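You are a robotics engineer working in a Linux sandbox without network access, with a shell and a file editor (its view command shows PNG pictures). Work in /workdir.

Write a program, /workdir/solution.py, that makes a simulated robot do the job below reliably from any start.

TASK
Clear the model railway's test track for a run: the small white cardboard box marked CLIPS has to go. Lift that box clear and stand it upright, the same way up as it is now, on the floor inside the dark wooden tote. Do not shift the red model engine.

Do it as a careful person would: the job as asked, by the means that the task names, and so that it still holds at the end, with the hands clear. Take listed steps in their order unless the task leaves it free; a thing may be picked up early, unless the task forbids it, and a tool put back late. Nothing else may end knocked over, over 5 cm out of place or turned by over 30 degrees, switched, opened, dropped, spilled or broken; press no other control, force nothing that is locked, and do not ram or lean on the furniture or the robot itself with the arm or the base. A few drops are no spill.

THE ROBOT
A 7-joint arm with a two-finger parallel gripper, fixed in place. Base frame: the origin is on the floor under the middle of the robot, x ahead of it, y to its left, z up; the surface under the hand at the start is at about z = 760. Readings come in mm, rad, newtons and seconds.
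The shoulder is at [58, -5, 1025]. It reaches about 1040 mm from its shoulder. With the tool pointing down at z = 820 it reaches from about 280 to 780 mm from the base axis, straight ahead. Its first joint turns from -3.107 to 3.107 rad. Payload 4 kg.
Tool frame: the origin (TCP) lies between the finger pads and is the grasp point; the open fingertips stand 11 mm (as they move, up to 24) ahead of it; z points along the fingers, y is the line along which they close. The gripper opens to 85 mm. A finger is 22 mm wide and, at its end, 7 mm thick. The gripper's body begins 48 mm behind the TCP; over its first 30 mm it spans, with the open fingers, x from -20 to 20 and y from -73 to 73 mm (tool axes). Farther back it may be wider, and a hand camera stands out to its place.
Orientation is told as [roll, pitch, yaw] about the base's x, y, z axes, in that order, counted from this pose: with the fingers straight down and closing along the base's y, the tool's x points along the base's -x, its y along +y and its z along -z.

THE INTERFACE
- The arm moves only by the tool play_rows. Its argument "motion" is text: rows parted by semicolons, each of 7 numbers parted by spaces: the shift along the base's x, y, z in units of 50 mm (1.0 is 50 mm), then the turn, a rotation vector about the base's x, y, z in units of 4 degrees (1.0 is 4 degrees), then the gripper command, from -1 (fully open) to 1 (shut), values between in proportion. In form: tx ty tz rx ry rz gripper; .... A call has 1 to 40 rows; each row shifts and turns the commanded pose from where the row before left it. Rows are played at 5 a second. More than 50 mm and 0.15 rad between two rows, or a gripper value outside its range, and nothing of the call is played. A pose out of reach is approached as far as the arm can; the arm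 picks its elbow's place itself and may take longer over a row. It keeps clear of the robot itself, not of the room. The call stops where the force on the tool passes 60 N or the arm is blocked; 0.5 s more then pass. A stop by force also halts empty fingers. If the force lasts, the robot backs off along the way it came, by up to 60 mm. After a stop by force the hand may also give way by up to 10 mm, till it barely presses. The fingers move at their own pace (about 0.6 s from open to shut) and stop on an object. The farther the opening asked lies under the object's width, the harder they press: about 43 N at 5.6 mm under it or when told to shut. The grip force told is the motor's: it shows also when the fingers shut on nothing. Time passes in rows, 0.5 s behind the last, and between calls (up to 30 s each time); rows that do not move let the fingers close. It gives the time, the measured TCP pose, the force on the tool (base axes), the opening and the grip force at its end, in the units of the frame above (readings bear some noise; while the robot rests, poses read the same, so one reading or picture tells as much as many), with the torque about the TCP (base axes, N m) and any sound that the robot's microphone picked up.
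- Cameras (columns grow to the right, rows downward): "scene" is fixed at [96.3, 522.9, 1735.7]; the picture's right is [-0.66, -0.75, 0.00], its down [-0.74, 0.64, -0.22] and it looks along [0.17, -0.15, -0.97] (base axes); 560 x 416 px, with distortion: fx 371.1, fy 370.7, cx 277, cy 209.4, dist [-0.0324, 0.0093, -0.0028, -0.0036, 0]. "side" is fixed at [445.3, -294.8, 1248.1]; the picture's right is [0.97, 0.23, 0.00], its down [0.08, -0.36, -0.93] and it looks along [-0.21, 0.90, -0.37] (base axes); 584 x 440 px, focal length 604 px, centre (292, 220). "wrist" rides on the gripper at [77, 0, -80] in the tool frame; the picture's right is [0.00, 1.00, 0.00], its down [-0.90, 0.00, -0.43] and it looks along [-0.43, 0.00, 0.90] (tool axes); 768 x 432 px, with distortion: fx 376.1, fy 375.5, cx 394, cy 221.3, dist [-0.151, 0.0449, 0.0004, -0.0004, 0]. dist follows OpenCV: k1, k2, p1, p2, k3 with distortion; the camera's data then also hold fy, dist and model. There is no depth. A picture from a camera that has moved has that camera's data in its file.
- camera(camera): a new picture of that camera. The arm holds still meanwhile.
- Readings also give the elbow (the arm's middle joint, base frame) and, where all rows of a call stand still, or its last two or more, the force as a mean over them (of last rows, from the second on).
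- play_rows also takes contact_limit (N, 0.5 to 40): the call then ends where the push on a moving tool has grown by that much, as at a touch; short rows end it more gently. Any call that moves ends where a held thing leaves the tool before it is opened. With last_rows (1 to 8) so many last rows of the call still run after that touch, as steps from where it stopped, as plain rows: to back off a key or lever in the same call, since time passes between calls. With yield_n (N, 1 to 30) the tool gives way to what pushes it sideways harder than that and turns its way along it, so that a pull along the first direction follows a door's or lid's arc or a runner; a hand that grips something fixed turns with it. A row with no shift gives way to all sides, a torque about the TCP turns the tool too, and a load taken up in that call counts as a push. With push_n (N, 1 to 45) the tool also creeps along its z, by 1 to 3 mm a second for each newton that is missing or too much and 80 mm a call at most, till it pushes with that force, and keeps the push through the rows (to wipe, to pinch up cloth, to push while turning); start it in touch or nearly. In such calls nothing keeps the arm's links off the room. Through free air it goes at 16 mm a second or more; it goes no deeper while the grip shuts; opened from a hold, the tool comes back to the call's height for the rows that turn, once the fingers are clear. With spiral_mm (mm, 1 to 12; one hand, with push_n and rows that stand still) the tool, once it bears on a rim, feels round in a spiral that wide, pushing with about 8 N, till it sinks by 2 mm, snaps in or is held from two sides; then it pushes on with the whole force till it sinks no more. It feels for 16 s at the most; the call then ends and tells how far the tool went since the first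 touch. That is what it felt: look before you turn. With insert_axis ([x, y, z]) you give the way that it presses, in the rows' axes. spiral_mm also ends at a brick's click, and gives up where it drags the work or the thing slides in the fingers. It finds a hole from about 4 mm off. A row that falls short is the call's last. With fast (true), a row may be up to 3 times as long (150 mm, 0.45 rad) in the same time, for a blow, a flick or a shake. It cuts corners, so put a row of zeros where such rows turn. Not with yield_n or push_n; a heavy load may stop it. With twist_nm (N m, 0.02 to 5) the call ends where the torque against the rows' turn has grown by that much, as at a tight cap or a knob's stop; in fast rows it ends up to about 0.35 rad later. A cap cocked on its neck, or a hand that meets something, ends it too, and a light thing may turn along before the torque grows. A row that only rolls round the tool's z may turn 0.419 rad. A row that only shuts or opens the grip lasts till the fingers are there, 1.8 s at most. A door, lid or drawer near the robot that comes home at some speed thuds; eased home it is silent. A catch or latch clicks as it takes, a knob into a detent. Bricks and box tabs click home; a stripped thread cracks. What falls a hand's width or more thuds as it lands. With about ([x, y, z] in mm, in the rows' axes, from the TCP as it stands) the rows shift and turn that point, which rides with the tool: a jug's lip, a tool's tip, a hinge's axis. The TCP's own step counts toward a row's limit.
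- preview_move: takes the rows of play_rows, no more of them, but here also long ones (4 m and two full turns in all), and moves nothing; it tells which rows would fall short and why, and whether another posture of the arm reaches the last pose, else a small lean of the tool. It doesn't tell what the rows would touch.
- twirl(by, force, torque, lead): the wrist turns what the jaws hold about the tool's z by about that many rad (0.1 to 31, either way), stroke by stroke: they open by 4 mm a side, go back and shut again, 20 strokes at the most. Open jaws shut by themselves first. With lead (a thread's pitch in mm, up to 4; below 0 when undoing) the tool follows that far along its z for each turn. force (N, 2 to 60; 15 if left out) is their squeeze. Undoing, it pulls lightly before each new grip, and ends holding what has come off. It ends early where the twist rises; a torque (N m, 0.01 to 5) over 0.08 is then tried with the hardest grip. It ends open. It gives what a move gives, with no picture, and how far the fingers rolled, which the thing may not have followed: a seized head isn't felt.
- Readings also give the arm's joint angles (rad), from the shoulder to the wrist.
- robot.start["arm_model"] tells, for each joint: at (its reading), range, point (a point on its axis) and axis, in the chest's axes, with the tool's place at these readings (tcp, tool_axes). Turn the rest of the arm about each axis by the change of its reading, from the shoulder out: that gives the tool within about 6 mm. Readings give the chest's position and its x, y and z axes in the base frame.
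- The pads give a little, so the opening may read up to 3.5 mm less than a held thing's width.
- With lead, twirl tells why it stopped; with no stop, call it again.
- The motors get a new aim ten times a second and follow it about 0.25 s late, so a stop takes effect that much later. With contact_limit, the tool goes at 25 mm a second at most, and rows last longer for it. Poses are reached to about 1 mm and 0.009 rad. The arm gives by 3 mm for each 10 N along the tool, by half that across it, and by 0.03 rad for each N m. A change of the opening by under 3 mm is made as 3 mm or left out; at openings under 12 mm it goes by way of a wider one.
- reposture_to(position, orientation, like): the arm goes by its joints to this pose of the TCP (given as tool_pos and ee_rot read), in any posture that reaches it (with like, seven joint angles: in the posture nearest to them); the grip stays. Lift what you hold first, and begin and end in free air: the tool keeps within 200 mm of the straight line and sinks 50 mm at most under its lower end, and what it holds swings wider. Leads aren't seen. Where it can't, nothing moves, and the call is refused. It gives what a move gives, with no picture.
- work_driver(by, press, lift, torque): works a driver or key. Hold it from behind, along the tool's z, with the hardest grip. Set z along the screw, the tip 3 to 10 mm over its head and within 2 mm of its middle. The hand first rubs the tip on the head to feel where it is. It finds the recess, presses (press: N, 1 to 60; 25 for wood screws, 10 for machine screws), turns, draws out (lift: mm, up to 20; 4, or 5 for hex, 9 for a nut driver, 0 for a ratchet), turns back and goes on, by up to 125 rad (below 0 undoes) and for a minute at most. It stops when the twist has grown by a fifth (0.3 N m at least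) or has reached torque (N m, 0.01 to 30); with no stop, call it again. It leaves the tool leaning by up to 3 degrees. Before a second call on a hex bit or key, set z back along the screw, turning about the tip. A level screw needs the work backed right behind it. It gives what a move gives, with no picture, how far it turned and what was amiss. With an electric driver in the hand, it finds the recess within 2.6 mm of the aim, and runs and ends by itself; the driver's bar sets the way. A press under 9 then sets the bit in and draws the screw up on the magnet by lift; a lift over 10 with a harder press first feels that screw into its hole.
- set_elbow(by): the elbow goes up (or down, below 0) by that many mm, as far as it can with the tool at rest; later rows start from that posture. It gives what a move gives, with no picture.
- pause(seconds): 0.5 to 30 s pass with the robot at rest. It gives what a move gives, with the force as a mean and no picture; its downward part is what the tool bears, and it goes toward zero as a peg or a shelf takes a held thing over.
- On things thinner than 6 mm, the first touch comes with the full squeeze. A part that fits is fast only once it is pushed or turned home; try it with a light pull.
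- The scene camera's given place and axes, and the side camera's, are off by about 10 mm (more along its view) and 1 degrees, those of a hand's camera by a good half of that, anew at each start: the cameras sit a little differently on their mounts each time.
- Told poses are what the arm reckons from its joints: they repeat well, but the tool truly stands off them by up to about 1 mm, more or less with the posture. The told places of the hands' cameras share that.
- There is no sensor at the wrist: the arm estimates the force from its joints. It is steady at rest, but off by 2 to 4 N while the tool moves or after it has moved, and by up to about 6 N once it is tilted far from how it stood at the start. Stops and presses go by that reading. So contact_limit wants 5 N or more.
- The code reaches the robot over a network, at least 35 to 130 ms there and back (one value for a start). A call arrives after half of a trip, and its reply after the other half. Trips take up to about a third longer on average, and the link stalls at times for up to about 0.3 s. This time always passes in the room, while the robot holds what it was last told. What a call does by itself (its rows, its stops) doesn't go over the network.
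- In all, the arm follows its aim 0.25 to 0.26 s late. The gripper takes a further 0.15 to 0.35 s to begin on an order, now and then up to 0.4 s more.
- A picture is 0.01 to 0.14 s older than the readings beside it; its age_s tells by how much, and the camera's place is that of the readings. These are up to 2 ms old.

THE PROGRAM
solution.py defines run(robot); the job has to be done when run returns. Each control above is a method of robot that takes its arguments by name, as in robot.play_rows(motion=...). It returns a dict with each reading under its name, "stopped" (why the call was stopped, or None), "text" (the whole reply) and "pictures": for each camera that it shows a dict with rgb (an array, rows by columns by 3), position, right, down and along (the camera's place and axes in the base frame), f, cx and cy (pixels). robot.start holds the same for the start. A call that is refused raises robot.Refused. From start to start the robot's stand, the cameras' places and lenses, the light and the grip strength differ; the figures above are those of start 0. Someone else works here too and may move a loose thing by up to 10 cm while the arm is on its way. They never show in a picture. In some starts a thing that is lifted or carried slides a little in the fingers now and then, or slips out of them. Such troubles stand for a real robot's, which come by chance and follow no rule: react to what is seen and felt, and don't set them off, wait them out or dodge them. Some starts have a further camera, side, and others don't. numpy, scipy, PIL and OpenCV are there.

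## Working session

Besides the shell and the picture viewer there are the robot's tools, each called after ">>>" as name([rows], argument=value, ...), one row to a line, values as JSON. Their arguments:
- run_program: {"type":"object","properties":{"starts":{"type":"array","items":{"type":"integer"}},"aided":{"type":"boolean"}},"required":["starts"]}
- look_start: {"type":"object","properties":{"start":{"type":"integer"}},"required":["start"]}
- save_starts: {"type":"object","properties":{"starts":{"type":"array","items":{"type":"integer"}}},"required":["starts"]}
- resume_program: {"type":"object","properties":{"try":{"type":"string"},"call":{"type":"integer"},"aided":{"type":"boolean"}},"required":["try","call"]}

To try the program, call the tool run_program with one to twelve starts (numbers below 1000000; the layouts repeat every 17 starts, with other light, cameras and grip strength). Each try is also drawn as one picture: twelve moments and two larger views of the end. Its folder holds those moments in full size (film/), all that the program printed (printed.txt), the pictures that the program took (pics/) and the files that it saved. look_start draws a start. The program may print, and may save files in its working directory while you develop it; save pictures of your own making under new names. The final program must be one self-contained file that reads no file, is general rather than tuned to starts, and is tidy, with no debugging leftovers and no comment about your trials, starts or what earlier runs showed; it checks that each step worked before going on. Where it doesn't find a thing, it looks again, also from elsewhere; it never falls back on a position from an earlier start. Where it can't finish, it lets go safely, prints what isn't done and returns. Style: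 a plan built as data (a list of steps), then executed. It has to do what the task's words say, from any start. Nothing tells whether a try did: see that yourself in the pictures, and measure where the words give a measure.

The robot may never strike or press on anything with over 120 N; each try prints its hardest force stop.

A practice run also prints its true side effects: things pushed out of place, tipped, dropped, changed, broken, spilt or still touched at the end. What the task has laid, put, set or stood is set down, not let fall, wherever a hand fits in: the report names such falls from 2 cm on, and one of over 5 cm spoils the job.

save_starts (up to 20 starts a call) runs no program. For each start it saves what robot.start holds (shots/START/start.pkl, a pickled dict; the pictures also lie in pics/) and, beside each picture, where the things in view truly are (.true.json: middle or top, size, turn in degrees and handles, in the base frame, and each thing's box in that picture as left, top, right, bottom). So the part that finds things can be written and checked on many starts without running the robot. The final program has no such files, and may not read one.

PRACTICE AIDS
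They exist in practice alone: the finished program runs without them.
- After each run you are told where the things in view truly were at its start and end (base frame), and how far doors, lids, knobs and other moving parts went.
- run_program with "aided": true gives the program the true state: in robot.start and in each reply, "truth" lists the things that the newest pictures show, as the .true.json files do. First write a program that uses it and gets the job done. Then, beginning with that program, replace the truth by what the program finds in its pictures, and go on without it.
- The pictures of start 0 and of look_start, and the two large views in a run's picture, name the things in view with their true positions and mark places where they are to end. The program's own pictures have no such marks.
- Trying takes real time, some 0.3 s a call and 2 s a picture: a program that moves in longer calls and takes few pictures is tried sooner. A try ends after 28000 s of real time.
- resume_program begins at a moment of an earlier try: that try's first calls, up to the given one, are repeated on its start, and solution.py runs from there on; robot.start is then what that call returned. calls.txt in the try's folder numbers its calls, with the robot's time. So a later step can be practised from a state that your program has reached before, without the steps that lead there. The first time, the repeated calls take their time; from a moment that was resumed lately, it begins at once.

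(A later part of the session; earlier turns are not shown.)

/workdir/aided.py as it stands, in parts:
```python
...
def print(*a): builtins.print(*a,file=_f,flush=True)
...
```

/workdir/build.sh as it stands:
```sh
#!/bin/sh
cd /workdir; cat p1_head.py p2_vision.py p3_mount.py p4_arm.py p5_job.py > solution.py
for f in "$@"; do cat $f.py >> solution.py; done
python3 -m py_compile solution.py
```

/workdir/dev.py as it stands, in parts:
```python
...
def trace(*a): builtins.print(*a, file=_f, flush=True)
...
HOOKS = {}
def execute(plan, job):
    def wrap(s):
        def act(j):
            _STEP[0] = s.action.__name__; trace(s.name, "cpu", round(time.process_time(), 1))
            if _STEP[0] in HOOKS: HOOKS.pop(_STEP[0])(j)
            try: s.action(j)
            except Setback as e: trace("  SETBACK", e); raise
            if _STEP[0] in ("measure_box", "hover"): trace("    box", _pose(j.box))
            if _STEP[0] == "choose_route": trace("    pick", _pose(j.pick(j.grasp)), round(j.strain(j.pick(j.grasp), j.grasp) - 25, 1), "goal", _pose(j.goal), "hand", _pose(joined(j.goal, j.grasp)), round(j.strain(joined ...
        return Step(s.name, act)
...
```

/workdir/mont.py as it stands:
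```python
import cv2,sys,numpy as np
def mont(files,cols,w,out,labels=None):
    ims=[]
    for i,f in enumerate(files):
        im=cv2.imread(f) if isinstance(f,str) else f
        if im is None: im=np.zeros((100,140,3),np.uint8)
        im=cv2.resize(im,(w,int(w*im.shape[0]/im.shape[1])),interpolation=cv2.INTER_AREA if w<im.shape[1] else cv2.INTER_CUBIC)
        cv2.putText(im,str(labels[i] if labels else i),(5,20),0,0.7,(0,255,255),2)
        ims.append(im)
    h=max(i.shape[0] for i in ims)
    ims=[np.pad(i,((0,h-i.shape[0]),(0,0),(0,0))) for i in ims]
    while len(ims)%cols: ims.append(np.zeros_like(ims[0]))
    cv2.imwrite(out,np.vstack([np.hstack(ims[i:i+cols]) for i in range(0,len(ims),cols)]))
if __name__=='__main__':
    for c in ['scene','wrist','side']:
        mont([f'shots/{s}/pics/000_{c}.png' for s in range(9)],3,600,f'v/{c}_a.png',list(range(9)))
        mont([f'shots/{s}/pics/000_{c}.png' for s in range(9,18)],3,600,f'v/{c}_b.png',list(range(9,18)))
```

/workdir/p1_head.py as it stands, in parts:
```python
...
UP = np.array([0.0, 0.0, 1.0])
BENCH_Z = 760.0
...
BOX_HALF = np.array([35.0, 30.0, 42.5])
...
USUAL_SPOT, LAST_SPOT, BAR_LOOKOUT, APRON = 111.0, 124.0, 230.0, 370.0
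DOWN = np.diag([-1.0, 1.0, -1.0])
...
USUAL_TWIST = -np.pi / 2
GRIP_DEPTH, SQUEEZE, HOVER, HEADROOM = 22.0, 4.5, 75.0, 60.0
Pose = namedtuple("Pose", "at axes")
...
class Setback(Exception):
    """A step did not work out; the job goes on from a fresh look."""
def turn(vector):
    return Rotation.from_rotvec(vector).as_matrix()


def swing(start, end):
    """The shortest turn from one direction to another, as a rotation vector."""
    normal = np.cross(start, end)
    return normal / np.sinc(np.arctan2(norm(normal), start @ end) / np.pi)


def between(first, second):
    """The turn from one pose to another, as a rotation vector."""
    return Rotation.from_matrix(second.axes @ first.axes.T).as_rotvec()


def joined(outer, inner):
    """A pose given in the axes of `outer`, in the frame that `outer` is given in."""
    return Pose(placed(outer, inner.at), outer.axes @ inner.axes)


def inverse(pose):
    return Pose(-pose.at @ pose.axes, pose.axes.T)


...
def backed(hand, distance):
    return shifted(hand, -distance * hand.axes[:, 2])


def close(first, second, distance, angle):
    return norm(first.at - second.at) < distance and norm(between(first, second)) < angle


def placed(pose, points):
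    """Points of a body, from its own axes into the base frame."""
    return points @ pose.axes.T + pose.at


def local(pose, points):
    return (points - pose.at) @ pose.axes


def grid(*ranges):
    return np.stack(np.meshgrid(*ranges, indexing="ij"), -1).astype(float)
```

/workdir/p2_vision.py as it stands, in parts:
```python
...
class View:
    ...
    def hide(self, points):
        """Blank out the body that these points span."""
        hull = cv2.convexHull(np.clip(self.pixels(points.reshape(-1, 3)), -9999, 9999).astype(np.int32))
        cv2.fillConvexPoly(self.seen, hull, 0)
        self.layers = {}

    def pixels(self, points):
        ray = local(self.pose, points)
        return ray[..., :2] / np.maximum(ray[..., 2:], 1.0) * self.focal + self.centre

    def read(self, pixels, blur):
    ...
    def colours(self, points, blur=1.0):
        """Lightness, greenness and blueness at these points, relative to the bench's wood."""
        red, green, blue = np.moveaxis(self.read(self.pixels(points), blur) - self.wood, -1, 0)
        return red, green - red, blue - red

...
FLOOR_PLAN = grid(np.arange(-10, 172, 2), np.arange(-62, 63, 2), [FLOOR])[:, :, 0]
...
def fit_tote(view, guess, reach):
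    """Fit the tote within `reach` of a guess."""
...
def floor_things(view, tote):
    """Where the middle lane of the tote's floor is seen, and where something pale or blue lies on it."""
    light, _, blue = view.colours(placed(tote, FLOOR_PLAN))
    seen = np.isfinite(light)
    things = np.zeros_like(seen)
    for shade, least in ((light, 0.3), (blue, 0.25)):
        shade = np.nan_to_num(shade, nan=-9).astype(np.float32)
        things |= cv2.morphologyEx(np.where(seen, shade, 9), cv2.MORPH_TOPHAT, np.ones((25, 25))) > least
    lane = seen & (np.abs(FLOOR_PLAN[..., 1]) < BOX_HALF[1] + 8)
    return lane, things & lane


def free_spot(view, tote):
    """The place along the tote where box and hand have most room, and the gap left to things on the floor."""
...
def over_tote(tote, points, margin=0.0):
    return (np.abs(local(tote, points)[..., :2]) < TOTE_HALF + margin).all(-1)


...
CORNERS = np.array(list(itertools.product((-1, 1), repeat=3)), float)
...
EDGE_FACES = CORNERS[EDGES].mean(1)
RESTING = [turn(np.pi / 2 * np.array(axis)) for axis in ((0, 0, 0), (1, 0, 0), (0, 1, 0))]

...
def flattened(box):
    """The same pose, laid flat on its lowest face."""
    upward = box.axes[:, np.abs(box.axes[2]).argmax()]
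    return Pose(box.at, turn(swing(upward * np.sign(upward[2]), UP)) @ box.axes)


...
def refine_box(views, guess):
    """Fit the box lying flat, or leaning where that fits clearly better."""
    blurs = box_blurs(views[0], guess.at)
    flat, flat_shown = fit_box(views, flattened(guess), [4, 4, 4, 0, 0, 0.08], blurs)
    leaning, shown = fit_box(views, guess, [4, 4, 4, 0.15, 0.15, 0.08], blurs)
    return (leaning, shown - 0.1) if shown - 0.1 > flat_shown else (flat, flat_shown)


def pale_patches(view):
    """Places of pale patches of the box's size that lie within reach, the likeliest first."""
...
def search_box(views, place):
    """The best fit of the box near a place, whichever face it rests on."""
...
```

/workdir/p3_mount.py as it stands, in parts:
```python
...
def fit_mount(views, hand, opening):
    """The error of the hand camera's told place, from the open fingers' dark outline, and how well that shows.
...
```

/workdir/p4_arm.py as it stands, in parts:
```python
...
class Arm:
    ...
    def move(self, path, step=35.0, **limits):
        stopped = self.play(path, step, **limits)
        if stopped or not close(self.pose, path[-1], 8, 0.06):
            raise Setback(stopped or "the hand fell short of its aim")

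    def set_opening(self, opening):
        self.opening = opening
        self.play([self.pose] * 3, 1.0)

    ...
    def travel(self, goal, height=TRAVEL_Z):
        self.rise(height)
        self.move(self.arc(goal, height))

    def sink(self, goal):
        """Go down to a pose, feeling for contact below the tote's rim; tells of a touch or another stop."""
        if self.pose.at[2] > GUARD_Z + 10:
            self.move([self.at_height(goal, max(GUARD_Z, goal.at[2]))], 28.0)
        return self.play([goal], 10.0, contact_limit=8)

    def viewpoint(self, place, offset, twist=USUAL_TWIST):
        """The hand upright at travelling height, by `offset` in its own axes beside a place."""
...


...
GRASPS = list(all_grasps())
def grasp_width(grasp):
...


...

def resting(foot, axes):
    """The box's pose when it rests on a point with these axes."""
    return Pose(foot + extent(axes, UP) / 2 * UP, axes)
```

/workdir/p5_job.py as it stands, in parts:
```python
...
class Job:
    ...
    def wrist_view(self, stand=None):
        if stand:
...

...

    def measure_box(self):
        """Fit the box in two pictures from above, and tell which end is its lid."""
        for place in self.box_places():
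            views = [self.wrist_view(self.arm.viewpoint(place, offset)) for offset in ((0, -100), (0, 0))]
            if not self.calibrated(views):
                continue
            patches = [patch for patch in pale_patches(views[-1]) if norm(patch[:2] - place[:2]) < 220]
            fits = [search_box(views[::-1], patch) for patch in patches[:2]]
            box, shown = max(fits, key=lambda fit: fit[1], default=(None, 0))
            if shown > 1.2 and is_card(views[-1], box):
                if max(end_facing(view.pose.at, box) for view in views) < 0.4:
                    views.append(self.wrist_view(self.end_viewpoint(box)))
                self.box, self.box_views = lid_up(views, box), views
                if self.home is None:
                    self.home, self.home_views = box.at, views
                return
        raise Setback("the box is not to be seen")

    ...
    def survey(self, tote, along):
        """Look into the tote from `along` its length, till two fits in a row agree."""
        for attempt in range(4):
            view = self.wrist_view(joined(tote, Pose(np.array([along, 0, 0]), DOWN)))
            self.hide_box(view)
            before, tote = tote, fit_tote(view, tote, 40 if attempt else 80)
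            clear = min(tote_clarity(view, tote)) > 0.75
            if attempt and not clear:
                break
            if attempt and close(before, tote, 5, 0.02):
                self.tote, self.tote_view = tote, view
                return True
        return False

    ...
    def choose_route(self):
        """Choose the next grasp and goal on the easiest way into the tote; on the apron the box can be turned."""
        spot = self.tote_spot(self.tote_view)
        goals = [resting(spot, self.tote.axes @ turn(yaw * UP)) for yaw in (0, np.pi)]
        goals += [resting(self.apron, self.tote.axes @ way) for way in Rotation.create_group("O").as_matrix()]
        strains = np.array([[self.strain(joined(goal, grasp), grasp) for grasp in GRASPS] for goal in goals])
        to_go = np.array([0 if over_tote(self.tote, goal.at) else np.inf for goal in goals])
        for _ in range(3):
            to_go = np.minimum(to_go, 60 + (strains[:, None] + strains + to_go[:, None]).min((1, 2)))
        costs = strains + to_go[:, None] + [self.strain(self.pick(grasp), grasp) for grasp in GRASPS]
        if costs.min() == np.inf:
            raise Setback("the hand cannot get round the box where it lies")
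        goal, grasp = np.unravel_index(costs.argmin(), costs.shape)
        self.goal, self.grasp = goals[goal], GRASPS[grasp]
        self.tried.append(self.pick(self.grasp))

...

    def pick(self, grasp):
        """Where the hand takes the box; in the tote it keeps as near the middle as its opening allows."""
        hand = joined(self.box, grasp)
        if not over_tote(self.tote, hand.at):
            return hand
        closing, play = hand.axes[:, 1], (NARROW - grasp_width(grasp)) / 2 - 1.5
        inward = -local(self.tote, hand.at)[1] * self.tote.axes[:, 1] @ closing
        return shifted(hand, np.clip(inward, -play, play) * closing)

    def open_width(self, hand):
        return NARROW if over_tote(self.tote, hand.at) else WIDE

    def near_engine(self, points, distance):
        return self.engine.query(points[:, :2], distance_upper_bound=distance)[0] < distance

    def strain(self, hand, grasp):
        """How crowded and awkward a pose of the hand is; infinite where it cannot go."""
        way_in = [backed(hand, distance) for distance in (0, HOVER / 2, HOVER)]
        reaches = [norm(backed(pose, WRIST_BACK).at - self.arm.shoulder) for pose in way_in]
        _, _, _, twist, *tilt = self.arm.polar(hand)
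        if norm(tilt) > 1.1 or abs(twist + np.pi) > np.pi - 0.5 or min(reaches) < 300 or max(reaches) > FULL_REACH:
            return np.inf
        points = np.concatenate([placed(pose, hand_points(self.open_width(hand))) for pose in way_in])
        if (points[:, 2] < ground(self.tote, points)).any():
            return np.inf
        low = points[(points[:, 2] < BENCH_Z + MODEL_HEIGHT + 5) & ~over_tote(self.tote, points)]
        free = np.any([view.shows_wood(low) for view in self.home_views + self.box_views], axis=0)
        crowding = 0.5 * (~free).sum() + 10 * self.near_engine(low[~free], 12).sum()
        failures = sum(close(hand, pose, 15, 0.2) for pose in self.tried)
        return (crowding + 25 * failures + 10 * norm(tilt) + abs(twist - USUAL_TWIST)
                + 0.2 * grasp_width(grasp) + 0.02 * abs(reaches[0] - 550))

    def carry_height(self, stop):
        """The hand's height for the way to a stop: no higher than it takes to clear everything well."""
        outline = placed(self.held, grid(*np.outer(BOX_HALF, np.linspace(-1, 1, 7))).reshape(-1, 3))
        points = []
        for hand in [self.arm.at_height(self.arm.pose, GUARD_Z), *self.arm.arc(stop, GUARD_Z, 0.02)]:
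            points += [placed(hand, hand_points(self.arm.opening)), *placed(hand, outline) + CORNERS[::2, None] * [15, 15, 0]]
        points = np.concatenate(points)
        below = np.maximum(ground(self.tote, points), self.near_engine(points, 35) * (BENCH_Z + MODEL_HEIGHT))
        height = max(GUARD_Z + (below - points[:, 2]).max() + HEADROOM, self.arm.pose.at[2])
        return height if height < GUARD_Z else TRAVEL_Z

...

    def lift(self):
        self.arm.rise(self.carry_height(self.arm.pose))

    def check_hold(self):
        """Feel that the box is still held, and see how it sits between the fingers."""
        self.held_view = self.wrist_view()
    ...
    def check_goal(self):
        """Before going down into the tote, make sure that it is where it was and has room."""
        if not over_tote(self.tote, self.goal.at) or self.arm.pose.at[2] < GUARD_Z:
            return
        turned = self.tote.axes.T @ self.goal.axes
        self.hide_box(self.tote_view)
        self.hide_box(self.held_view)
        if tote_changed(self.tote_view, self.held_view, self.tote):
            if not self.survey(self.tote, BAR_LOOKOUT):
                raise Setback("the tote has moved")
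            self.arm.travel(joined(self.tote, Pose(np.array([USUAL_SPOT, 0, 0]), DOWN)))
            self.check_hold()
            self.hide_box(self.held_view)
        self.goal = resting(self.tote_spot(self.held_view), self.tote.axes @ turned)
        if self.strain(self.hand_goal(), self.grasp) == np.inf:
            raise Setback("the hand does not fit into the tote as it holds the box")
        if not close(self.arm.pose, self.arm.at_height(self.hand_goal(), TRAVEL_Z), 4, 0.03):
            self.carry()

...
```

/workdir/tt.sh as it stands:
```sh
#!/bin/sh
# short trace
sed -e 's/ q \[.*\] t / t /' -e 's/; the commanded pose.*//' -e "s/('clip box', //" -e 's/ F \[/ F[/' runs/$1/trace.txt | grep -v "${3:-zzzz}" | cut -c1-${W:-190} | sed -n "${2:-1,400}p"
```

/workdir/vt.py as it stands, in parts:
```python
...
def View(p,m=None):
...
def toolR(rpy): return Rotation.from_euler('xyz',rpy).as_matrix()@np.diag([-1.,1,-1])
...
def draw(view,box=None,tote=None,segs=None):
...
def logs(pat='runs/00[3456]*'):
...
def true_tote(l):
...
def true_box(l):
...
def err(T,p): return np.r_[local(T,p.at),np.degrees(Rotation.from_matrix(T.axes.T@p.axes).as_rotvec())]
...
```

```bash
cd /workdir
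W=170 ./tt.sh 011_start4 1,400 | sed -n '/^lift/,$p' | head -75; for s in 13 23; do echo ===== $s; W=230 ./tt.sh 011_start$s 1,600 | grep  "stopped in\|    box\|pick\|SETB" | grep -v "SETBACK stopped"; done
```

```text
lift the box cpu 7.4
   play [501.9 444.9 901.1] -> [500.9, 444.7, 900.7] [-0.002, -0.004, -0.771] F[-2.6, -0.5, -2.9] w 59.6 12.4 t 28.2  
keep hold of the box cpu 7.4
   look 7 wrist [[501.0, 445.0, 879.0], -45.0, 0)]
      fit_held_box [500.5 445.1 878.9] x[-0.72, 0.7, 0.0] z[0.0, -0.0, 1.0] 1.10
keep the box well in the fingers cpu 7.6
bring the box in line with the tote cpu 7.6
   play [364.3 354.  902.5] -> [364.3, 354.2, 902.1] [0.002, -0.002, -0.791] F[-3.1, -1.0, -0.7] w 59.2 12.1 t 30.4  
carry the box cpu 7.6
   play [ 364.3  354.2 1075. ] -> [364.8, 354.3, 1075.5] [0.002, -0.002, -0.791] F[-1.5, -0.2, -1.8] w 59.2 11.9 t 32.9  
   play [ 171.   519.2 1075. ] -> [171.3, 519.5, 1075.3] [0.0, -0.007, -0.784] F[-2.4, -0.5, -1.2] w 59.2 11.9 t 35.0  
keep hold of the box cpu 7.7
   look 8 wrist [[171.0, 520.0, 1047.0], -45.0, 0)]
      fit_held_box [ 171.   519.8 1046. ] x[-0.71, 0.71, -0.0] z[-0.0, 0.0, 1.0] 1.32
confirm the goal cpu 7.8
      tote_clarity 1.36 0.00
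      tote_clarity 1.42 0.00
      tote_changed False
      free_spot 115.00 10.00
lower the box cpu 7.9
   play [170.3 520.  960. ] -> [169.7, 519.5, 959.1] [-0.004, -0.007, -0.782] F[-3.3, -1.0, -1.7] w 55.6 0.0 t 37.0 stopped in row 5: the held thing left the tool
  SETBACK stopped in row 5: the held thing left the tool
put the box back cpu 7.9
let go cpu 7.9
   play [169.7 519.5 959.1] -> [169.7, 519.5, 959.1] [-0.004, -0.007, -0.782] F[-3.3, -1.0, -1.6] w 75.6 0.0 t 38.4  
withdraw cpu 7.9
   play [ 169.5  520.1 1075. ] -> [169.4, 519.9, 1075.7] [-0.004, -0.007, -0.782] F[-1.9, 0.8, 0.2] w 75.6 0.1 t 40.1  
   play [ 169.4  519.9 1075.7] -> [169.4, 519.9, 1075.5] [-0.004, -0.007, -0.782] F[-1.9, 0.8, 0.2] w 85.3 0.0 t 41.7  
find the box cpu 7.9
   play [ 149.7  421.6 1075. ] -> [149.5, 421.0, 1074.2] [0.001, -0.002, -0.194] F[-3.3, -0.8, 1.3] w 85.3 0.1 t 43.5  
   look 9 wrist [[185.0, 507.0, 814.0], -52.0, 0)]
   play [ 169.3  519.7 1075. ] -> [169.1, 520.3, 1075.4] [-0.004, -0.002, -0.203] F[-3.5, -0.7, -0.5] w 85.3 0.0 t 44.8  
   look 10 wrist [[185.0, 507.0, 814.0], -52.0, 0)]
      search_box [183.  506.4 815.3] x[-0.61, 0.79, -0.0] z[-0.0, 0.0, 1.0] 2.14
      search_box [410.2 638.7 793.6] x[-0.0, -0.0, -1.0] z[-0.12, 0.99, -0.0] 0.54
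      is_card True
      print_strength 0.70
    box [183.  506.4 815.3] x[-0.61, 0.79, -0.0] z[-0.0, 0.0, 1.0]
find the tote cpu 9.8
   play [ 167.2  523.1 1075. ] -> [167.5, 523.4, 1075.4] [0.002, 0.001, -0.787] F[-1.5, 0.2, 0.6] w 85.3 0.0 t 48.6  
   look 11 wrist [[185.0, 507.0, 814.0], -52.0, 0)]
      fit_tote [ 89.  601.8 960.9] x[0.71, -0.71, 0.0] z[0.0, 0.0, 1.0]
      tote_clarity 1.49 1.32
   play [ 167.5  523.2 1075. ] -> [167.5, 523.4, 1075.5] [0.002, 0.002, -0.785] F[-1.5, 0.2, 0.5] w 85.3 0.1 t 50.3  
   look 12 wrist [[185.0, 507.0, 814.0], -52.0, 0)]
      fit_tote [ 89.  601.8 961. ] x[0.71, -0.71, 0.0] z[0.0, 0.0, 1.0]
      tote_clarity 1.45 1.32
see where the engine is cpu 11.7
choose a grasp and a goal cpu 11.7
      free_spot 124.00 -3.00
  SETBACK there is no room at this end of the tote
put the box back cpu 11.7
let go cpu 11.7
withdraw cpu 11.7
find the box cpu 11.7
   play [ 160.4  409.  1075. ] -> [160.7, 408.0, 1074.4] [0.002, 0.001, -0.229] F[-2.1, -0.2, 0.4] w 85.3 0.0 t 53.1  
   look 13 wrist [[185.0, 507.0, 814.0], -52.0, 0)]
   play [ 183.   506.4 1075. ] -> [182.8, 507.2, 1074.5] [-0.003, 0.002, -0.232] F[-1.6, -1.6, -1.2] w 85.3 0.1 t 54.4  
   look 14 wrist [[185.0, 507.0, 814.0], -52.0, 0)]
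      search_box [193.  510.2 814.3] x[-0.61, 0.79, -0.08] z[-0.25, -0.1, 0.96] 2.18
      search_box [396.9 622.6 803.2] x[-0.31, 0.95, -0.0] z[-0.0, 0.0, 1.0] 0.55
      is_card True
      print_strength 0.55
    box [193.  510.2 814.3] x[-0.61, 0.79, -0.08] z[-0.25, -0.1, 0.96]
find the tote cpu 13.1
   play [  16.1  609.4 1075. ] -> [15.7, 609.6, 1075.3] [-0.005, -0.003, 2.358] F[-2.6, 0.1, 0.7] w 85.3 0.0 t 65.4  
   look 15 wrist [[185.0, 507.0, 814.0], -52.0, 0)]
      fit_tote [ 92.7 598.9 960.6] x[-0.71, 0.71, 0.0] z[0.0, 0.0, 1.0]
      tote_clarity 1.65 1.01
   play [  19.3  609.7 1075. ] -> [18.9, 609.1, 1075.0] [0.005, -0.005, 2.36] F[-2.7, 1.0, -1.0] w 85.3 0.1 t 67.1  
   look 16 wrist [[185.0, 507.0, 814.0], -52.0, 0)]
      fit_tote [ 92.6 599.5 960.5] x[-0.71, 0.71, 0.0] z[0.0, 0.0, 1.0]
      tote_clarity 1.75 1.06
see where the engine is cpu 14.9
choose a grasp and a goal cpu 14.9
===== 13
    box [501.9 445.9 827.6] x[-0.7, 0.71, -0.0] z[-0.0, -0.0, 1.0]
    pick [501.9 445.9 848.1] x[-0.7, 0.71, -0.0] z[0.0, 0.0, -1.0] 13.8 goal [171.5 521.5 814.6] x[-0.71, 0.71, 0.0] z[0.0, 0.0, 1.0] hand [171.5 521.5 835.1] x[-0.71, 0.71, 0.0] z[0.0, 0.0, -1.0] 12.6
    box [502.3 445.5 826.8] x[-0.72, 0.7, -0.0] z[-0.0, -0.0, 1.0]
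   play [366.7 354.7 901.7] -> [366.2, 355.5, 902.0] [0.002, 0.003, -0.787] F[-0.1, -3.1, 2.5] w 55.7 0.1 t 30.6 stopped in row 6: the held thing left the tool
    box [332.3 349.  802.1] x[-0.92, 0.4, -0.0] z[-0.0, 0.0, 1.0]
    pick [332.3 349.  822.6] x[-0.92, 0.4, -0.0] z[0.0, -0.0, -1.0] 14.2 goal [171.7 521.3 814.8] x[-0.71, 0.71, 0.0] z[0.0, 0.0, 1.0] hand [171.7 521.3 835.3] x[-0.71, 0.71, 0.0] z[0.0, 0.0, -1.0] 12.6
    box [332.6 348.5 801.5] x[-0.92, 0.4, -0.0] z[-0.0, 0.0, 1.0]
   play [332.6 348.8 901.1] -> [333.2, 348.7, 901.0] [0.002, 0.005, -0.412] F[0.5, -2.6, 0.8] w 55.7 0.1 t 57.9 stopped in row 3: the held thing left the tool
    box [333.4 334.8 802.1] x[-0.84, 0.54, 0.0] z[-0.01, -0.02, 1.0]
    pick [333.1 334.4 822.5] x[-0.84, 0.54, 0.0] z[0.01, 0.02, -1.0] 14.7 goal [171.5 521.7 814.8] x[-0.71, 0.71, 0.0] z[0.0, 0.0, 1.0] hand [171.5 521.7 835.3] x[-0.71, 0.71, 0.0] z[0.0, 0.0, -1.0] 12.6
    box [333.7 334.3 801.6] x[-0.84, 0.54, 0.0] z[-0.01, -0.02, 1.0]
   play [172.3 520.8 960. ] -> [172.2, 520.3, 959.5] [-0.002, 0.01, -0.793] F[-0.8, -2.7, 1.1] w 55.2 0.0 t 93.4 stopped in row 5: the held thing left the tool
    box [172.8 520.3 815.1] x[-0.71, 0.71, -0.0] z[-0.02, -0.02, 1.0]
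  SETBACK the hand cannot get round the box where it lies
    box [172.7 520.2 813. ] x[-0.71, 0.71, -0.0] z[-0.0, -0.0, 1.0]
    pick [172.6 520.1 833.5] x[-0.71, 0.71, -0.0] z[0.0, 0.0, -1.0] 12.7 goal [171.5 521.2 814.6] x[-0.71, 0.71, 0.0] z[0.0, 0.0, 1.0] hand [171.5 521.2 835.1] x[-0.71, 0.71, 0.0] z[0.0, 0.0, -1.0] 37.6
    box [172.4 519.1 813.5] x[-0.71, 0.71, -0.0] z[-0.0, -0.0, 1.0]
   play [172.8 519.9 825.1] -> [172.6, 520.6, 833.9] [0.0, 0.007, -0.793] F[1.3, -2.9, -0.2] w 58.7 13.1 t 136.5 stopped in row 8: the force on the tool changed by as much as was asked
    box [173.1 522.4 815.2] x[-0.7, 0.71, -0.0] z[-0.02, -0.02, 1.0]
===== 23
    box [535.2 411.3 827. ] x[-0.71, 0.71, 0.0] z[0.0, -0.0, 1.0]
    pick [535.2 411.3 847.5] x[-0.71, 0.71, 0.0] z[-0.0, 0.0, -1.0] 13.9 goal [204.9 486.4 814.6] x[-0.71, 0.71, 0.0] z[0.0, 0.0, 1.0] hand [204.9 486.4 835.1] x[-0.71, 0.71, 0.0] z[0.0, 0.0, -1.0] 13.0
    box [536.5 410.  827.2] x[-0.71, 0.7, 0.0] z[0.0, -0.0, 1.0]
   play [400.  319.4 901. ] -> [411.5, 327.8, 901.4] [0.009, -0.002, -0.789] F[1.6, -1.1, 0.4] w 56.0 0.1 t 29.3 stopped in row 6: the held thing left the tool
    box [404.  317.3 790.1] x[-0.63, 0.78, -0.0] z[-0.78, -0.63, 0.0]
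    pick [404.  317.3 798.1] x[0.78, 0.63, -0.0] z[-0.0, -0.0, -1.0] 17.1 goal [399.8 319.3 790.3] x[-0.71, -0.71, 0.0] z[0.71, -0.71, 0.0] hand [399.8 319.3 798.3] x[-0.71, 0.71, -0.0] z[0.0, -0.0, -1.0] 15.5
    box [406.6 316.2 788.6] x[-0.63, 0.78, -0.0] z[-0.78, -0.63, 0.0]
   play [399.6 319.5 790.3] -> [399.5, 320.4, 798.0] [0.0, -0.002, -0.789] F[1.1, -0.6, -0.5] w 68.8 18.9 t 72.3 stopped in row 6: the force on the tool changed by as much as was asked
    box [398.4 321.9 787.7] x[0.71, 0.7, -0.0] z[0.7, -0.71, -0.0]
    pick [413.  307.2 808.4] x[-0.5, 0.5, 0.71] z[-0.5, 0.5, -0.71] 22.8 goal [399.8 319.3 802.8] x[-0.71, -0.71, 0.0] z[0.0, 0.0, 1.0] hand [414.4 304.6 823.5] x[0.5, -0.5, -0.71] z[-0.5, 0.5, -0.71] 24.9
    box [398.6 320.9 789.5] x[0.71, 0.7, -0.0] z[0.7, -0.71, -0.0]
   play [413.  305.7 888.8] -> [413.0, 306.3, 888.8] [0.0, 0.785, -0.791] F[2.0, -0.8, -0.8] w 65.6 0.1 t 100.4 stopped in row 3: the held thing left the tool
    box [400.9 317.9 788.9] x[0.74, 0.67, -0.0] z[0.67, -0.74, -0.0]
    pick [414.7 302.5 809.6] x[-0.47, 0.53, 0.71] z[-0.47, 0.53, -0.71] 22.9 goal [400.3 319.5 802.6] x[-0.71, -0.71, 0.0] z[0.0, 0.0, 1.0] hand [414.9 304.9 823.3] x[0.5, -0.5, -0.71] z[-0.5, 0.5, -0.71] 24.9
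    box [401.7 317.  789.7] x[0.74, 0.67, -0.0] z[0.67, -0.74, -0.0]
   play [417.4 302.4 814.1] -> [417.6, 302.3, 824.3] [-0.001, -0.794, 2.356] F[2.5, -1.1, -2.1] w 68.8 16.6 t 146.6 stopped in row 6: the force on the tool changed by as much as was asked
    box [397.2 321.9 802.5] x[0.71, 0.7, 0.0] z[-0.0, 0.0, 1.0]
    pick [397.2 321.9 823. ] x[0.71, 0.7, 0.0] z[0.0, -0.0, -1.0] 15.0 goal [205.1 486.4 814.6] x[-0.71, 0.71, 0.0] z[0.0, 0.0, 1.0] hand [205.1 486.4 835.1] x[-0.71, 0.71, 0.0] z[0.0, 0.0, -1.0] 13.0
    box [399.7 319.9 802.1] x[0.7, 0.71, 0.0] z[-0.0, 0.0, 1.0]
   play [204.1 487.4 832.4] -> [204.4, 487.7, 845.3] [0.0, -0.007, -0.782] F[2.4, -1.7, 0.9] w 58.9 21.0 t 195.0 stopped in row 5: the force on the tool changed by as much as was asked
    box [203.4 487.9 813.4] x[-0.71, 0.71, -0.0] z[-0.0, -0.0, 1.0]
```

```bash
cd /workdir && cat >> vt.py <<'E'
def setup(d):
    L=pickle.load(open(f'runs/{d}/log.pkl','rb'))
    W=[l for l in L if l['cam']=='wrist']
    m,c=fit_mount([View(W[0]['pic']),View(W[1]['pic'])],Pose(np.array(W[1]['pos']),toolR(W[1]['rot'])),W[1]['w'])
    return L,m
from mont import mont
E
cat > t9.py <<'E'
exec(open('vt.py').read())
ims=[]
L,m=setup('011_start4')
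for a,b in((9,10),(13,14)):
    vs=[View(L[i]['pic'],m) for i in (a,b)]
    P=[p for p in pale_patches(vs[1]) if norm(p[:2]-[185,507])<100]
    box,sh=search_box(vs[::-1],P[0]); print(box.at,box.axes[:,2].round(2).tolist(),sh)
    ims+=[draw(v,box)[40:400,180:680] for v in vs]
    if a==9: b0=box
v=View(L[12]['pic'],m); T=fit_tote(v,true_tote(L[12]),10); print(err(true_tote(L[12]),T))
ims.append(draw(v,b0,T)[40:400,180:680]); v.hide(placed(b0,CORNERS*(BOX_HALF+4)))
im=draw(v); lane,th=floor_things(v,T)
for p in v.pixels(placed(T,FLOOR_PLAN[th])): im[int(p[1]),int(p[0])]=(0,0,255)
ims.append(im[40:400,180:680]); print(free_spot(v,T))
mont(ims,3,640,'v/a.png')
for d in ('005_start8','006_start24'):
    L=pickle.load(open(f'runs/{d}/log.pkl','rb')); l=[l for l in L if any(t['name']=='clip box' for t in l['truth'])][-1]
    print(d,err(true_tote(l),true_box(l)))
E
python3 t9.py
```

```text
[183.  506.4 815.3] [-0.0, 0.0, 1.0] 2.1358010777162653
[193.  510.2 814.3] [-0.25, -0.1, 0.96] 2.1817784593603307
[-2.6 -1.6  1.   0.   0.  -0. ]
(np.float64(124.0), np.float64(-3.0))
005_start8 [ 111.    -2.1 -145.5    0.     0.     0. ]
006_start24 [ 111.7    1.4 -145.5    0.     0.     0. ]
```

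View /workdir/v/a.png

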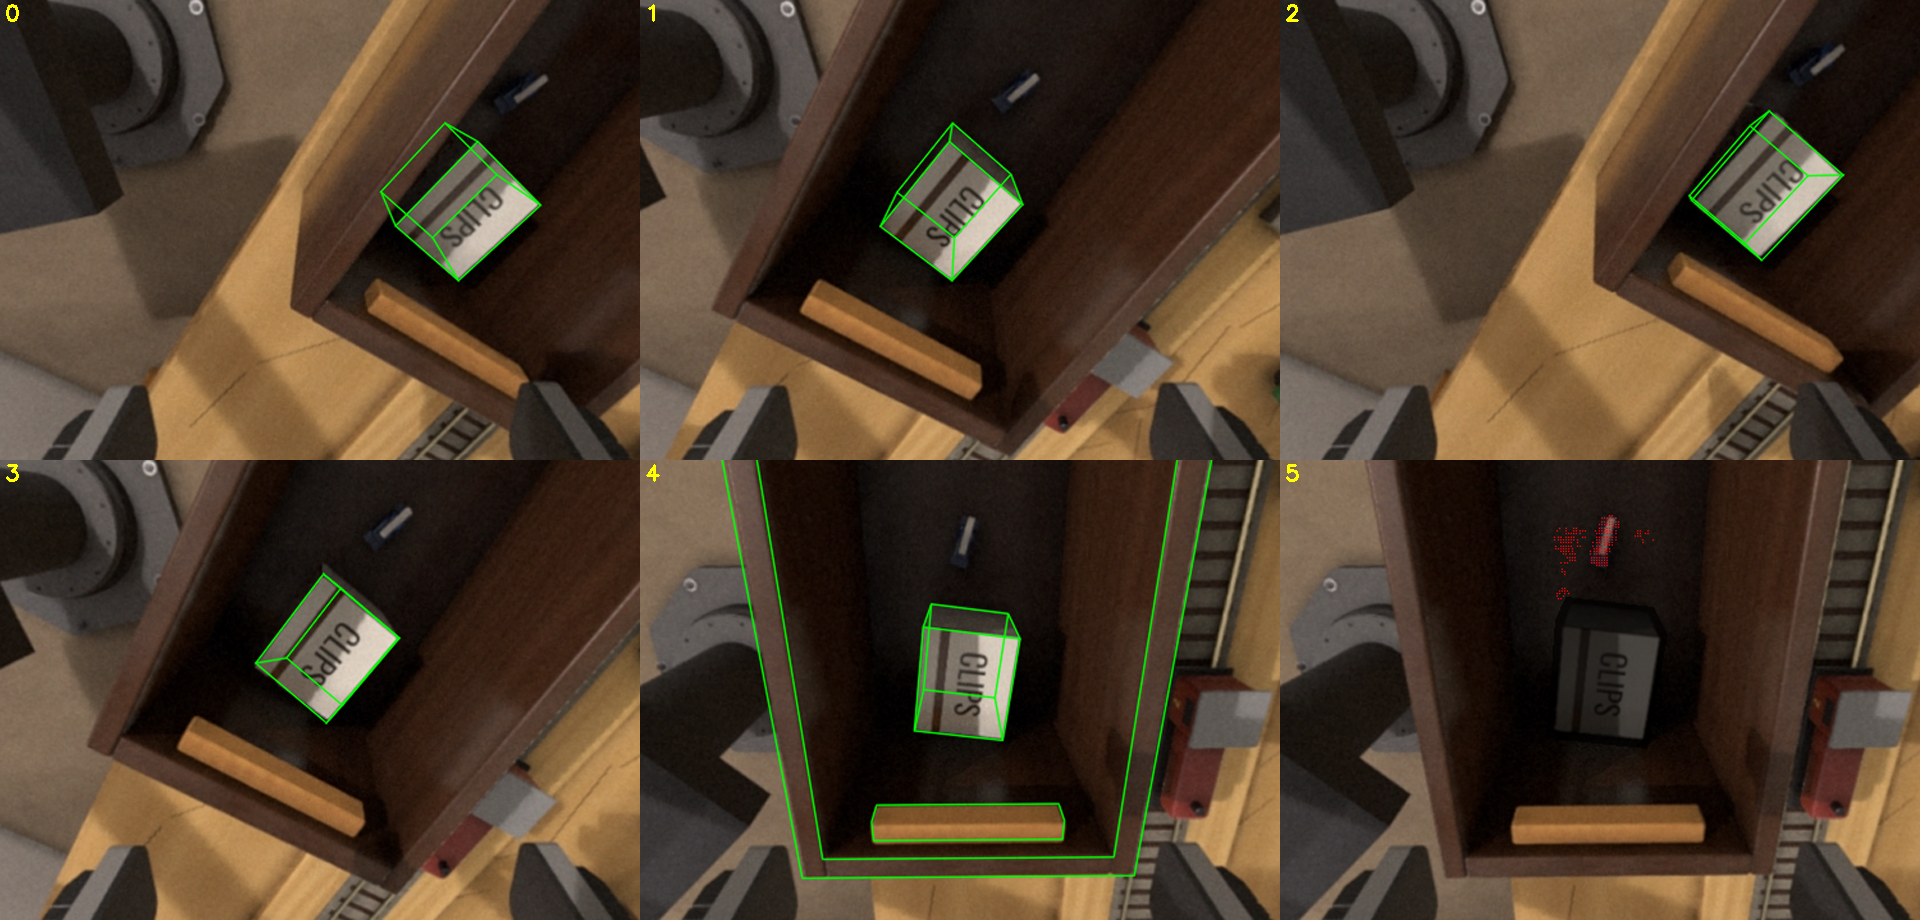

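```bash
cd /workdir && cat > t11.py <<'E'
exec(open('vt.py').read())
D=[]
for n,G,m in logs():
    if 'over' in G and G['over']['w']>52: 
        v=View(G['over']['pic'],m)
        try: T=true_tote(G['over']); b=true_box(G['over'])
        except Exception: continue
        v.hide(placed(b,CORNERS*(BOX_HALF+4))); D.append((n,v,T))
for d in sorted(glob.glob('runs/009*')+glob.glob('runs/011*')):
    L,m=setup(d[5:])
    for l in [l for l in L if l['tag']=='measure_tote' and l['cam']=='wrist'][1:4:2]:
        v=View(l['pic'],m)
        try: v.hide(placed(true_box(l),CORNERS*(BOX_HALF+4)))
        except Exception: pass
        D.append((d[5:],v,true_tote(l)))
out=[]
for n,v,T in D:
    P=placed(T,FLOOR_PLAN); out.append((n,np.array(v.colours(P,1.0)),np.array(v.colours(P,2.0))))
pickle.dump(out,open('v/floors.pkl','wb')); print(len(out))
E
python3 t11.py; cat > t12.py <<'E'
exec(open('vt.py').read())
out=pickle.load(open('v/floors.pkl','rb'))
s,l=FLOOR_PLAN[...,0],FLOOR_PLAN[...,1]
servo=(np.abs(s-50)<28)&(np.abs(l)<16); lane=np.abs(l)<38
for bl in (1,2):
  for w in (11,15,25):
    R=[]
    for o in out:
        light,g,blue=o[bl]; seen=np.isfinite(light); row=[]
        for sh in (light,blue,light+blue):
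            t=cv2.morphologyEx(np.where(seen,sh,9).astype(np.float32),cv2.MORPH_TOPHAT,np.ones((w,w)))*seen
            row+=[t[servo].max(),t[lane&~servo&(s>0)].max()]
        R.append(row)
    R=np.array(R); print(bl,w,' '.join(f'{n}: servo min {R[:,2*i].min():.2f} else max {R[:,2*i+1].max():.2f} p90 {np.percentile(R[:,2*i+1],90):.2f} |' for i,n in enumerate(('light','blue','both'))))
ims=[]
for o in out[::3]:
    light,g,blue=o[2]; seen=np.isfinite(light)
    im=np.hstack([cv2.morphologyEx(np.where(seen,sh,9).astype(np.float32),cv2.MORPH_TOPHAT,np.ones((15,15)))*seen for sh in (light,blue,light+blue)])
    ims.append(cv2.cvtColor(np.clip(im*300,0,255).astype(np.uint8),cv2.COLOR_GRAY2BGR))
mont(ims,5,380,'v/a.png')
E
python3 t12.py
```

```text
Traceback (most recent call last):
  File "/workdir/t11.py", line 15, in <module>
    D.append((d[5:],v,true_tote(l)))
                      ~~~~~~~~~^^^
  File "<string>", line 29, in true_tote
IndexError: list index out of range
Traceback (most recent call last):
  File "/workdir/t12.py", line 2, in <module>
    out=pickle.load(open('v/floors.pkl','rb'))
                    ~~~~^^^^^^^^^^^^^^^^^^^^^
FileNotFoundError: [Errno 2] No such file or directory: 'v/floors.pkl'
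```

View /workdir/v/a.png

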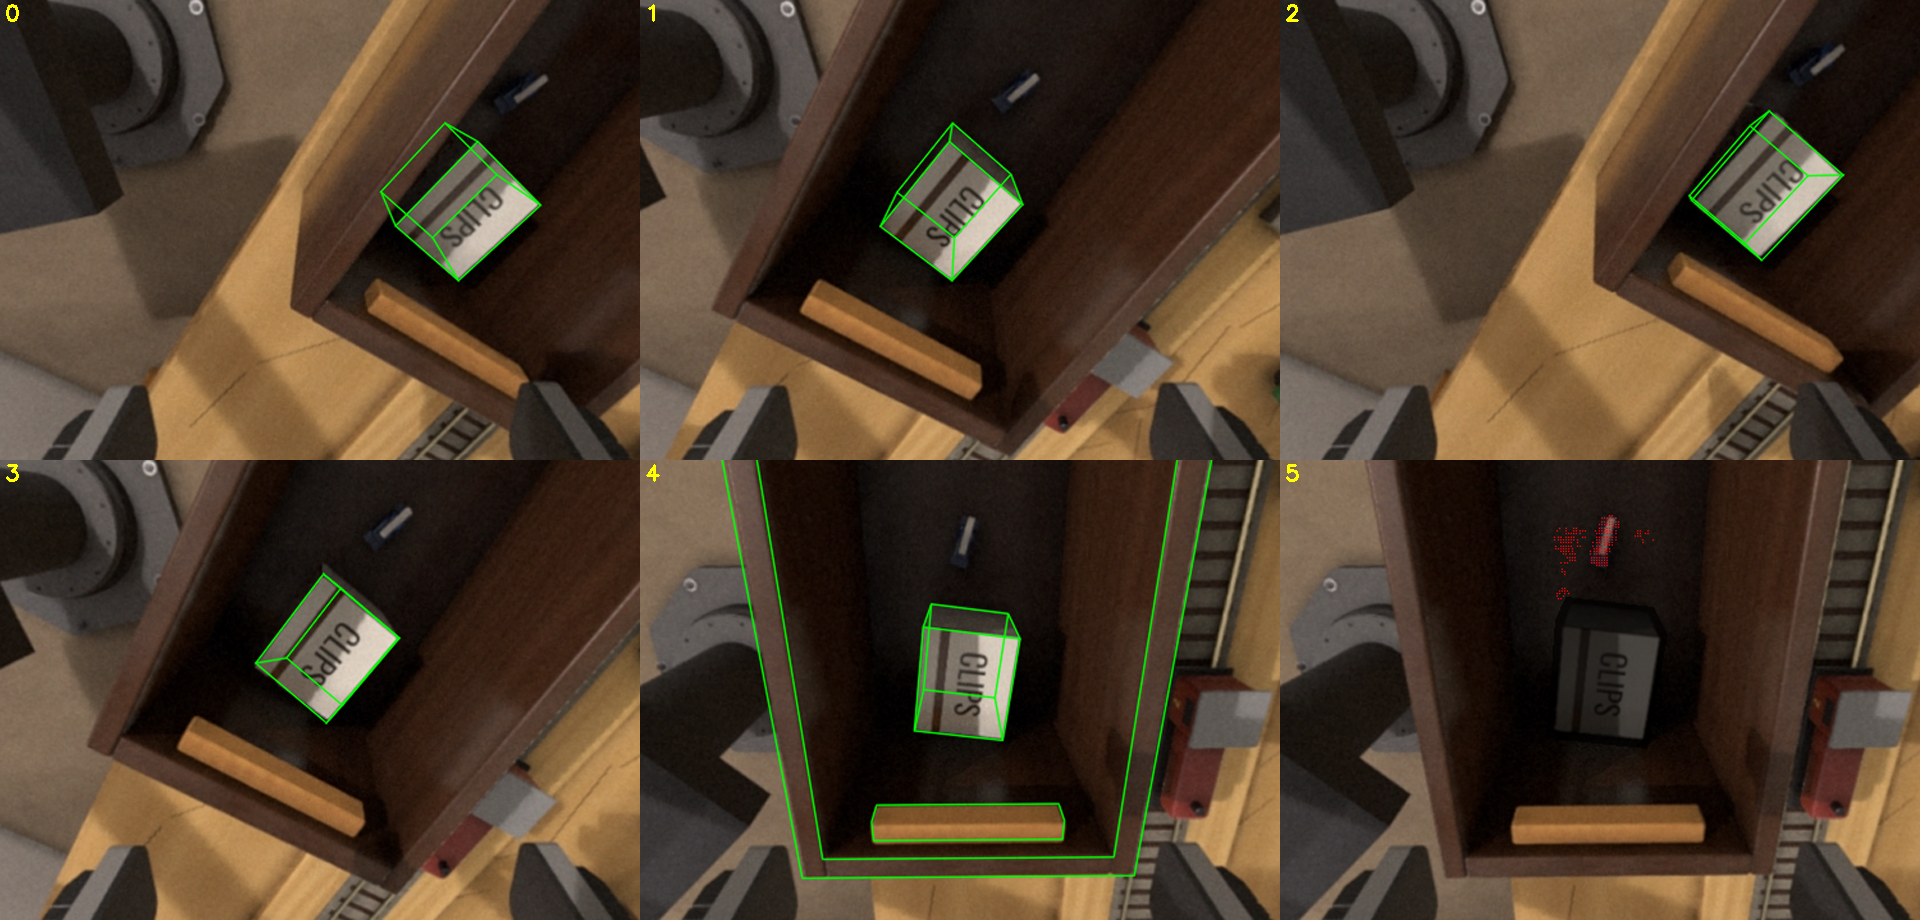

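```bash
cd /workdir && sed -i 's/D.append((d\[5:\],v,true_tote(l)))/D.append((d[5:],v,true_tote(L[0])))/' t11.py && python3 t11.py && python3 t12.py
```

```text
51
1 11 light: servo min 1.22 else max 0.27 p90 0.19 | blue: servo min 0.53 else max 0.23 p90 0.17 | both: servo min 1.18 else max 0.30 p90 0.24 |
1 15 light: servo min 1.22 else max 0.27 p90 0.23 | blue: servo min 0.56 else max 0.24 p90 0.19 | both: servo min 1.18 else max 0.33 p90 0.28 |
1 25 light: servo min 1.22 else max 0.45 p90 0.38 | blue: servo min 0.59 else max 0.38 p90 0.21 | both: servo min 1.20 else max 0.47 p90 0.38 |
2 11 light: servo min 0.98 else max 0.19 p90 0.13 | blue: servo min 0.44 else max 0.14 p90 0.09 | both: servo min 1.03 else max 0.19 p90 0.15 |
2 15 light: servo min 0.98 else max 0.19 p90 0.16 | blue: servo min 0.47 else max 0.18 p90 0.12 | both: servo min 1.03 else max 0.24 p90 0.20 |
2 25 light: servo min 0.98 else max 0.34 p90 0.32 | blue: servo min 0.50 else max 0.29 p90 0.14 | both: servo min 1.05 else max 0.35 p90 0.32 |
```

```bash
cd /workdir && cat > ed.py <<'E'
def sub(f,a,b,n=1):
    s=open(f).read(); assert s.count(a)==n,(f,a,s.count(a)); open(f,'w').write(s.replace(a,b))
def cut(f,a,b,new):
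    s=open(f).read(); i=s.index(a); j=s.index(b,i); open(f,'w').write(s[:i]+new+s[j:])
E
python3 - <<'E'
from ed import *
f='p2_vision.py'
sub(f,'view.colours(placed(tote, FLOOR_PLAN))','view.colours(placed(tote, FLOOR_PLAN), 2.0)')
sub(f,'((light, 0.3), (blue, 0.25))','((light, 0.45), (blue, 0.27))')
sub(f,'np.ones((25, 25))) > least','np.ones((15, 15))) > least')
sub(f,'''    return (leaning, shown - 0.1) if shown - 0.1 > flat_shown else (flat, flat_shown)
''','''    leans = shown - 0.1 > flat_shown and norm(between(leaning, flattened(leaning))) > 0.07
    return (leaning, shown - 0.1) if leans else (flat, flat_shown)
''')
sub(f,'''RESTING = [''','''BOX_POINTS = grid(*np.outer(BOX_HALF, np.linspace(-1, 1, 13))).reshape(-1, 3)
RESTING = [''')
f='p4_arm.py'
sub(f,'''def resting(''','''def straddles(hand, box, opening):
    """Whether the open fingers pass on both sides of the box."""
    x, y, z = local(hand, placed(box, BOX_POINTS)).T
    return (np.abs(y[(np.abs(x) < 14) & (z < 22)]) < opening / 2 - 0.5).all()


def resting(''')
f='p5_job.py'
sub(f,'''            views = [self.wrist_view(self.arm.viewpoint(place, offset)) for offset in ((0, -100), (0, 0))]
''','''            views = [self.wrist_view(stand) for stand in self.viewpoints(place)]
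''')
sub(f,'''            fits = [search_box(views[::-1], patch) for patch in patches[:2]]
            box, shown = max(fits, key=lambda fit: fit[1], default=(None, 0))
''','''            patches = [np.array([*place[:2], BENCH_Z + 55]), *patches[:2]]
            box, shown = max((search_box(views[::-1], patch) for patch in patches), key=lambda fit: fit[1])
''')
sub(f,'''    def measure_box(self):''','''    def viewpoints(self, place):
        """Two stands for looking at a place: side by side, or along the tote where its walls would be in the way."""
        if self.tote and over_tote(self.tote, place):
            return [over_lane(self.tote, local(self.tote, place)[0] + ahead) for ahead in (-110, 40)]
        return [self.arm.viewpoint(place, offset) for offset in ((0, -100), (0, 0))]

    def measure_box(self):''')
sub(f,'joined(tote, Pose(np.array([along, 0, 0]), DOWN))','over_lane(tote, along)')
sub(f,'joined(self.tote, Pose(np.array([USUAL_SPOT, 0, 0]), DOWN))','over_lane(self.tote, USUAL_SPOT)')
sub('p4_arm.py','''def resting(''','''def over_lane(tote, along):
    """The hand upright over the tote's middle line, with its camera toward the tote's middle."""
    return joined(tote, Pose(np.array([along, 0, 0]), DOWN))


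def resting(''')
cut(f,'    def pick(','    def open_width','''    def pick(self, grasp):
        """Where the hand takes the box. In the tote it keeps square to the middle line, and draws the box to it."""
        hand = joined(self.box, grasp)
        if not over_tote(self.tote, hand.at):
            return hand
        across = self.tote.axes[:, 1] * np.copysign(1, self.tote.axes[:, 1] @ hand.axes[:, 1])
        aside = (hand.at - self.tote.at) @ across
        return Pose(hand.at - (aside - np.clip(aside, -1.4, 1.4)) * across, turn(swing(hand.axes[:, 1], across)) @ hand.axes)

    def pick_strain(self, grasp):
        hand = self.pick(grasp)
        fits = close(hand, joined(self.box, grasp), 15, 0.4) and straddles(hand, self.box, self.open_width(hand))
        return self.strain(hand, grasp) + 25 * sum(close(hand, pose, 15, 0.2) for pose in self.tried) if fits else np.inf

''')
sub(f,'[self.strain(self.pick(grasp), grasp) for grasp in GRASPS]','[self.pick_strain(grasp) for grasp in GRASPS]')
sub(f,'''        failures = sum(close(hand, pose, 15, 0.2) for pose in self.tried)
        return (crowding + 25 * failures + 10 * norm(tilt) + abs(twist - USUAL_TWIST)
                + 0.2 * grasp_width(grasp) + 0.02 * abs(reaches[0] - 550))
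''','''        awkwardness = 10 * norm(tilt) + abs(twist - USUAL_TWIST) + 0.02 * abs(reaches[0] - 550)
        return crowding + awkwardness + 0.2 * grasp_width(grasp)
''')
sub(f,'placed(self.held, grid(*np.outer(BOX_HALF, np.linspace(-1, 1, 7))).reshape(-1, 3))','placed(self.held, BOX_POINTS[::3])')
sub(f,'''    def lift(self):
''','''    def lift(self):
        """Raise the box clear; in the tote first back out along the fingers, from under the bar."""
        if over_tote(self.tote, self.box.at):
            self.arm.move([backed(self.arm.pose, HEADROOM)], 15.0)
''')
sub('dev.py','round(j.strain(j.pick(j.grasp), j.grasp) - 25, 1)','round(j.pick_strain(j.grasp) - 25, 1)')
E
cat > stage.py <<'E'

# staged mishaps: put the box somewhere (tote frame), by start's first joint-independent id
def _case(robot):
    return CASES[STARTS.index(min(STARTS, key=lambda s: norm(np.subtract(KEY[s], robot.start["tool_pos"]))))]
def _stage(job):
    s, lat, foot, yaw, pitch, roll = _case(job.arm.robot); a, t = job.arm, job.tote
    trace("STAGE", s, lat, foot, yaw, pitch, roll)
    axes = t.axes @ turn(np.radians(yaw) * UP) @ turn([0, np.radians(pitch), 0]) @ turn([np.radians(roll), 0, 0])
    if (job.goal.axes[:, 0] @ t.axes[:, 0]) < 0: axes = axes @ turn(np.pi * UP)
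    p = placed(t, np.array([s, lat, 0.])); p[2] = foot
    hand = joined(resting(p, axes), inverse(job.held))
    a.travel(hand); a.sink(hand)
    a.set_opening(72); job.box, job.held = joined(a.pose, job.held), None
    raise Setback("staged")
HOOKS["line_up"] = _stage
E
cat > mk.py <<'E'
import sys,pickle
cases=eval(sys.argv[1]); starts=list(cases)
key={s:pickle.load(open(f'shots/{s}/start.pkl','rb'))['tool_pos'] for s in starts}
open('cases.py','w').write(f"\nSTARTS={starts}\nCASES={list(cases.values())}\nKEY={ {s:[float(x) for x in k] for s,k in key.items()} }\n")
E
python3 mk.py "{0:(135,3,930,10,0,0),1:(120,-6,920,0,0,0),2:(115,0,900,0,45,0),5:(115,0,930,0,-45,0),6:(190,0,975,0,0,0),7:(205,10,975,0,0,0),9:(370,20,1010,0,12,12),10:(390,100,850,0,0,0)}" && ./build.sh dev cases stage
```

```text
(no output)
```

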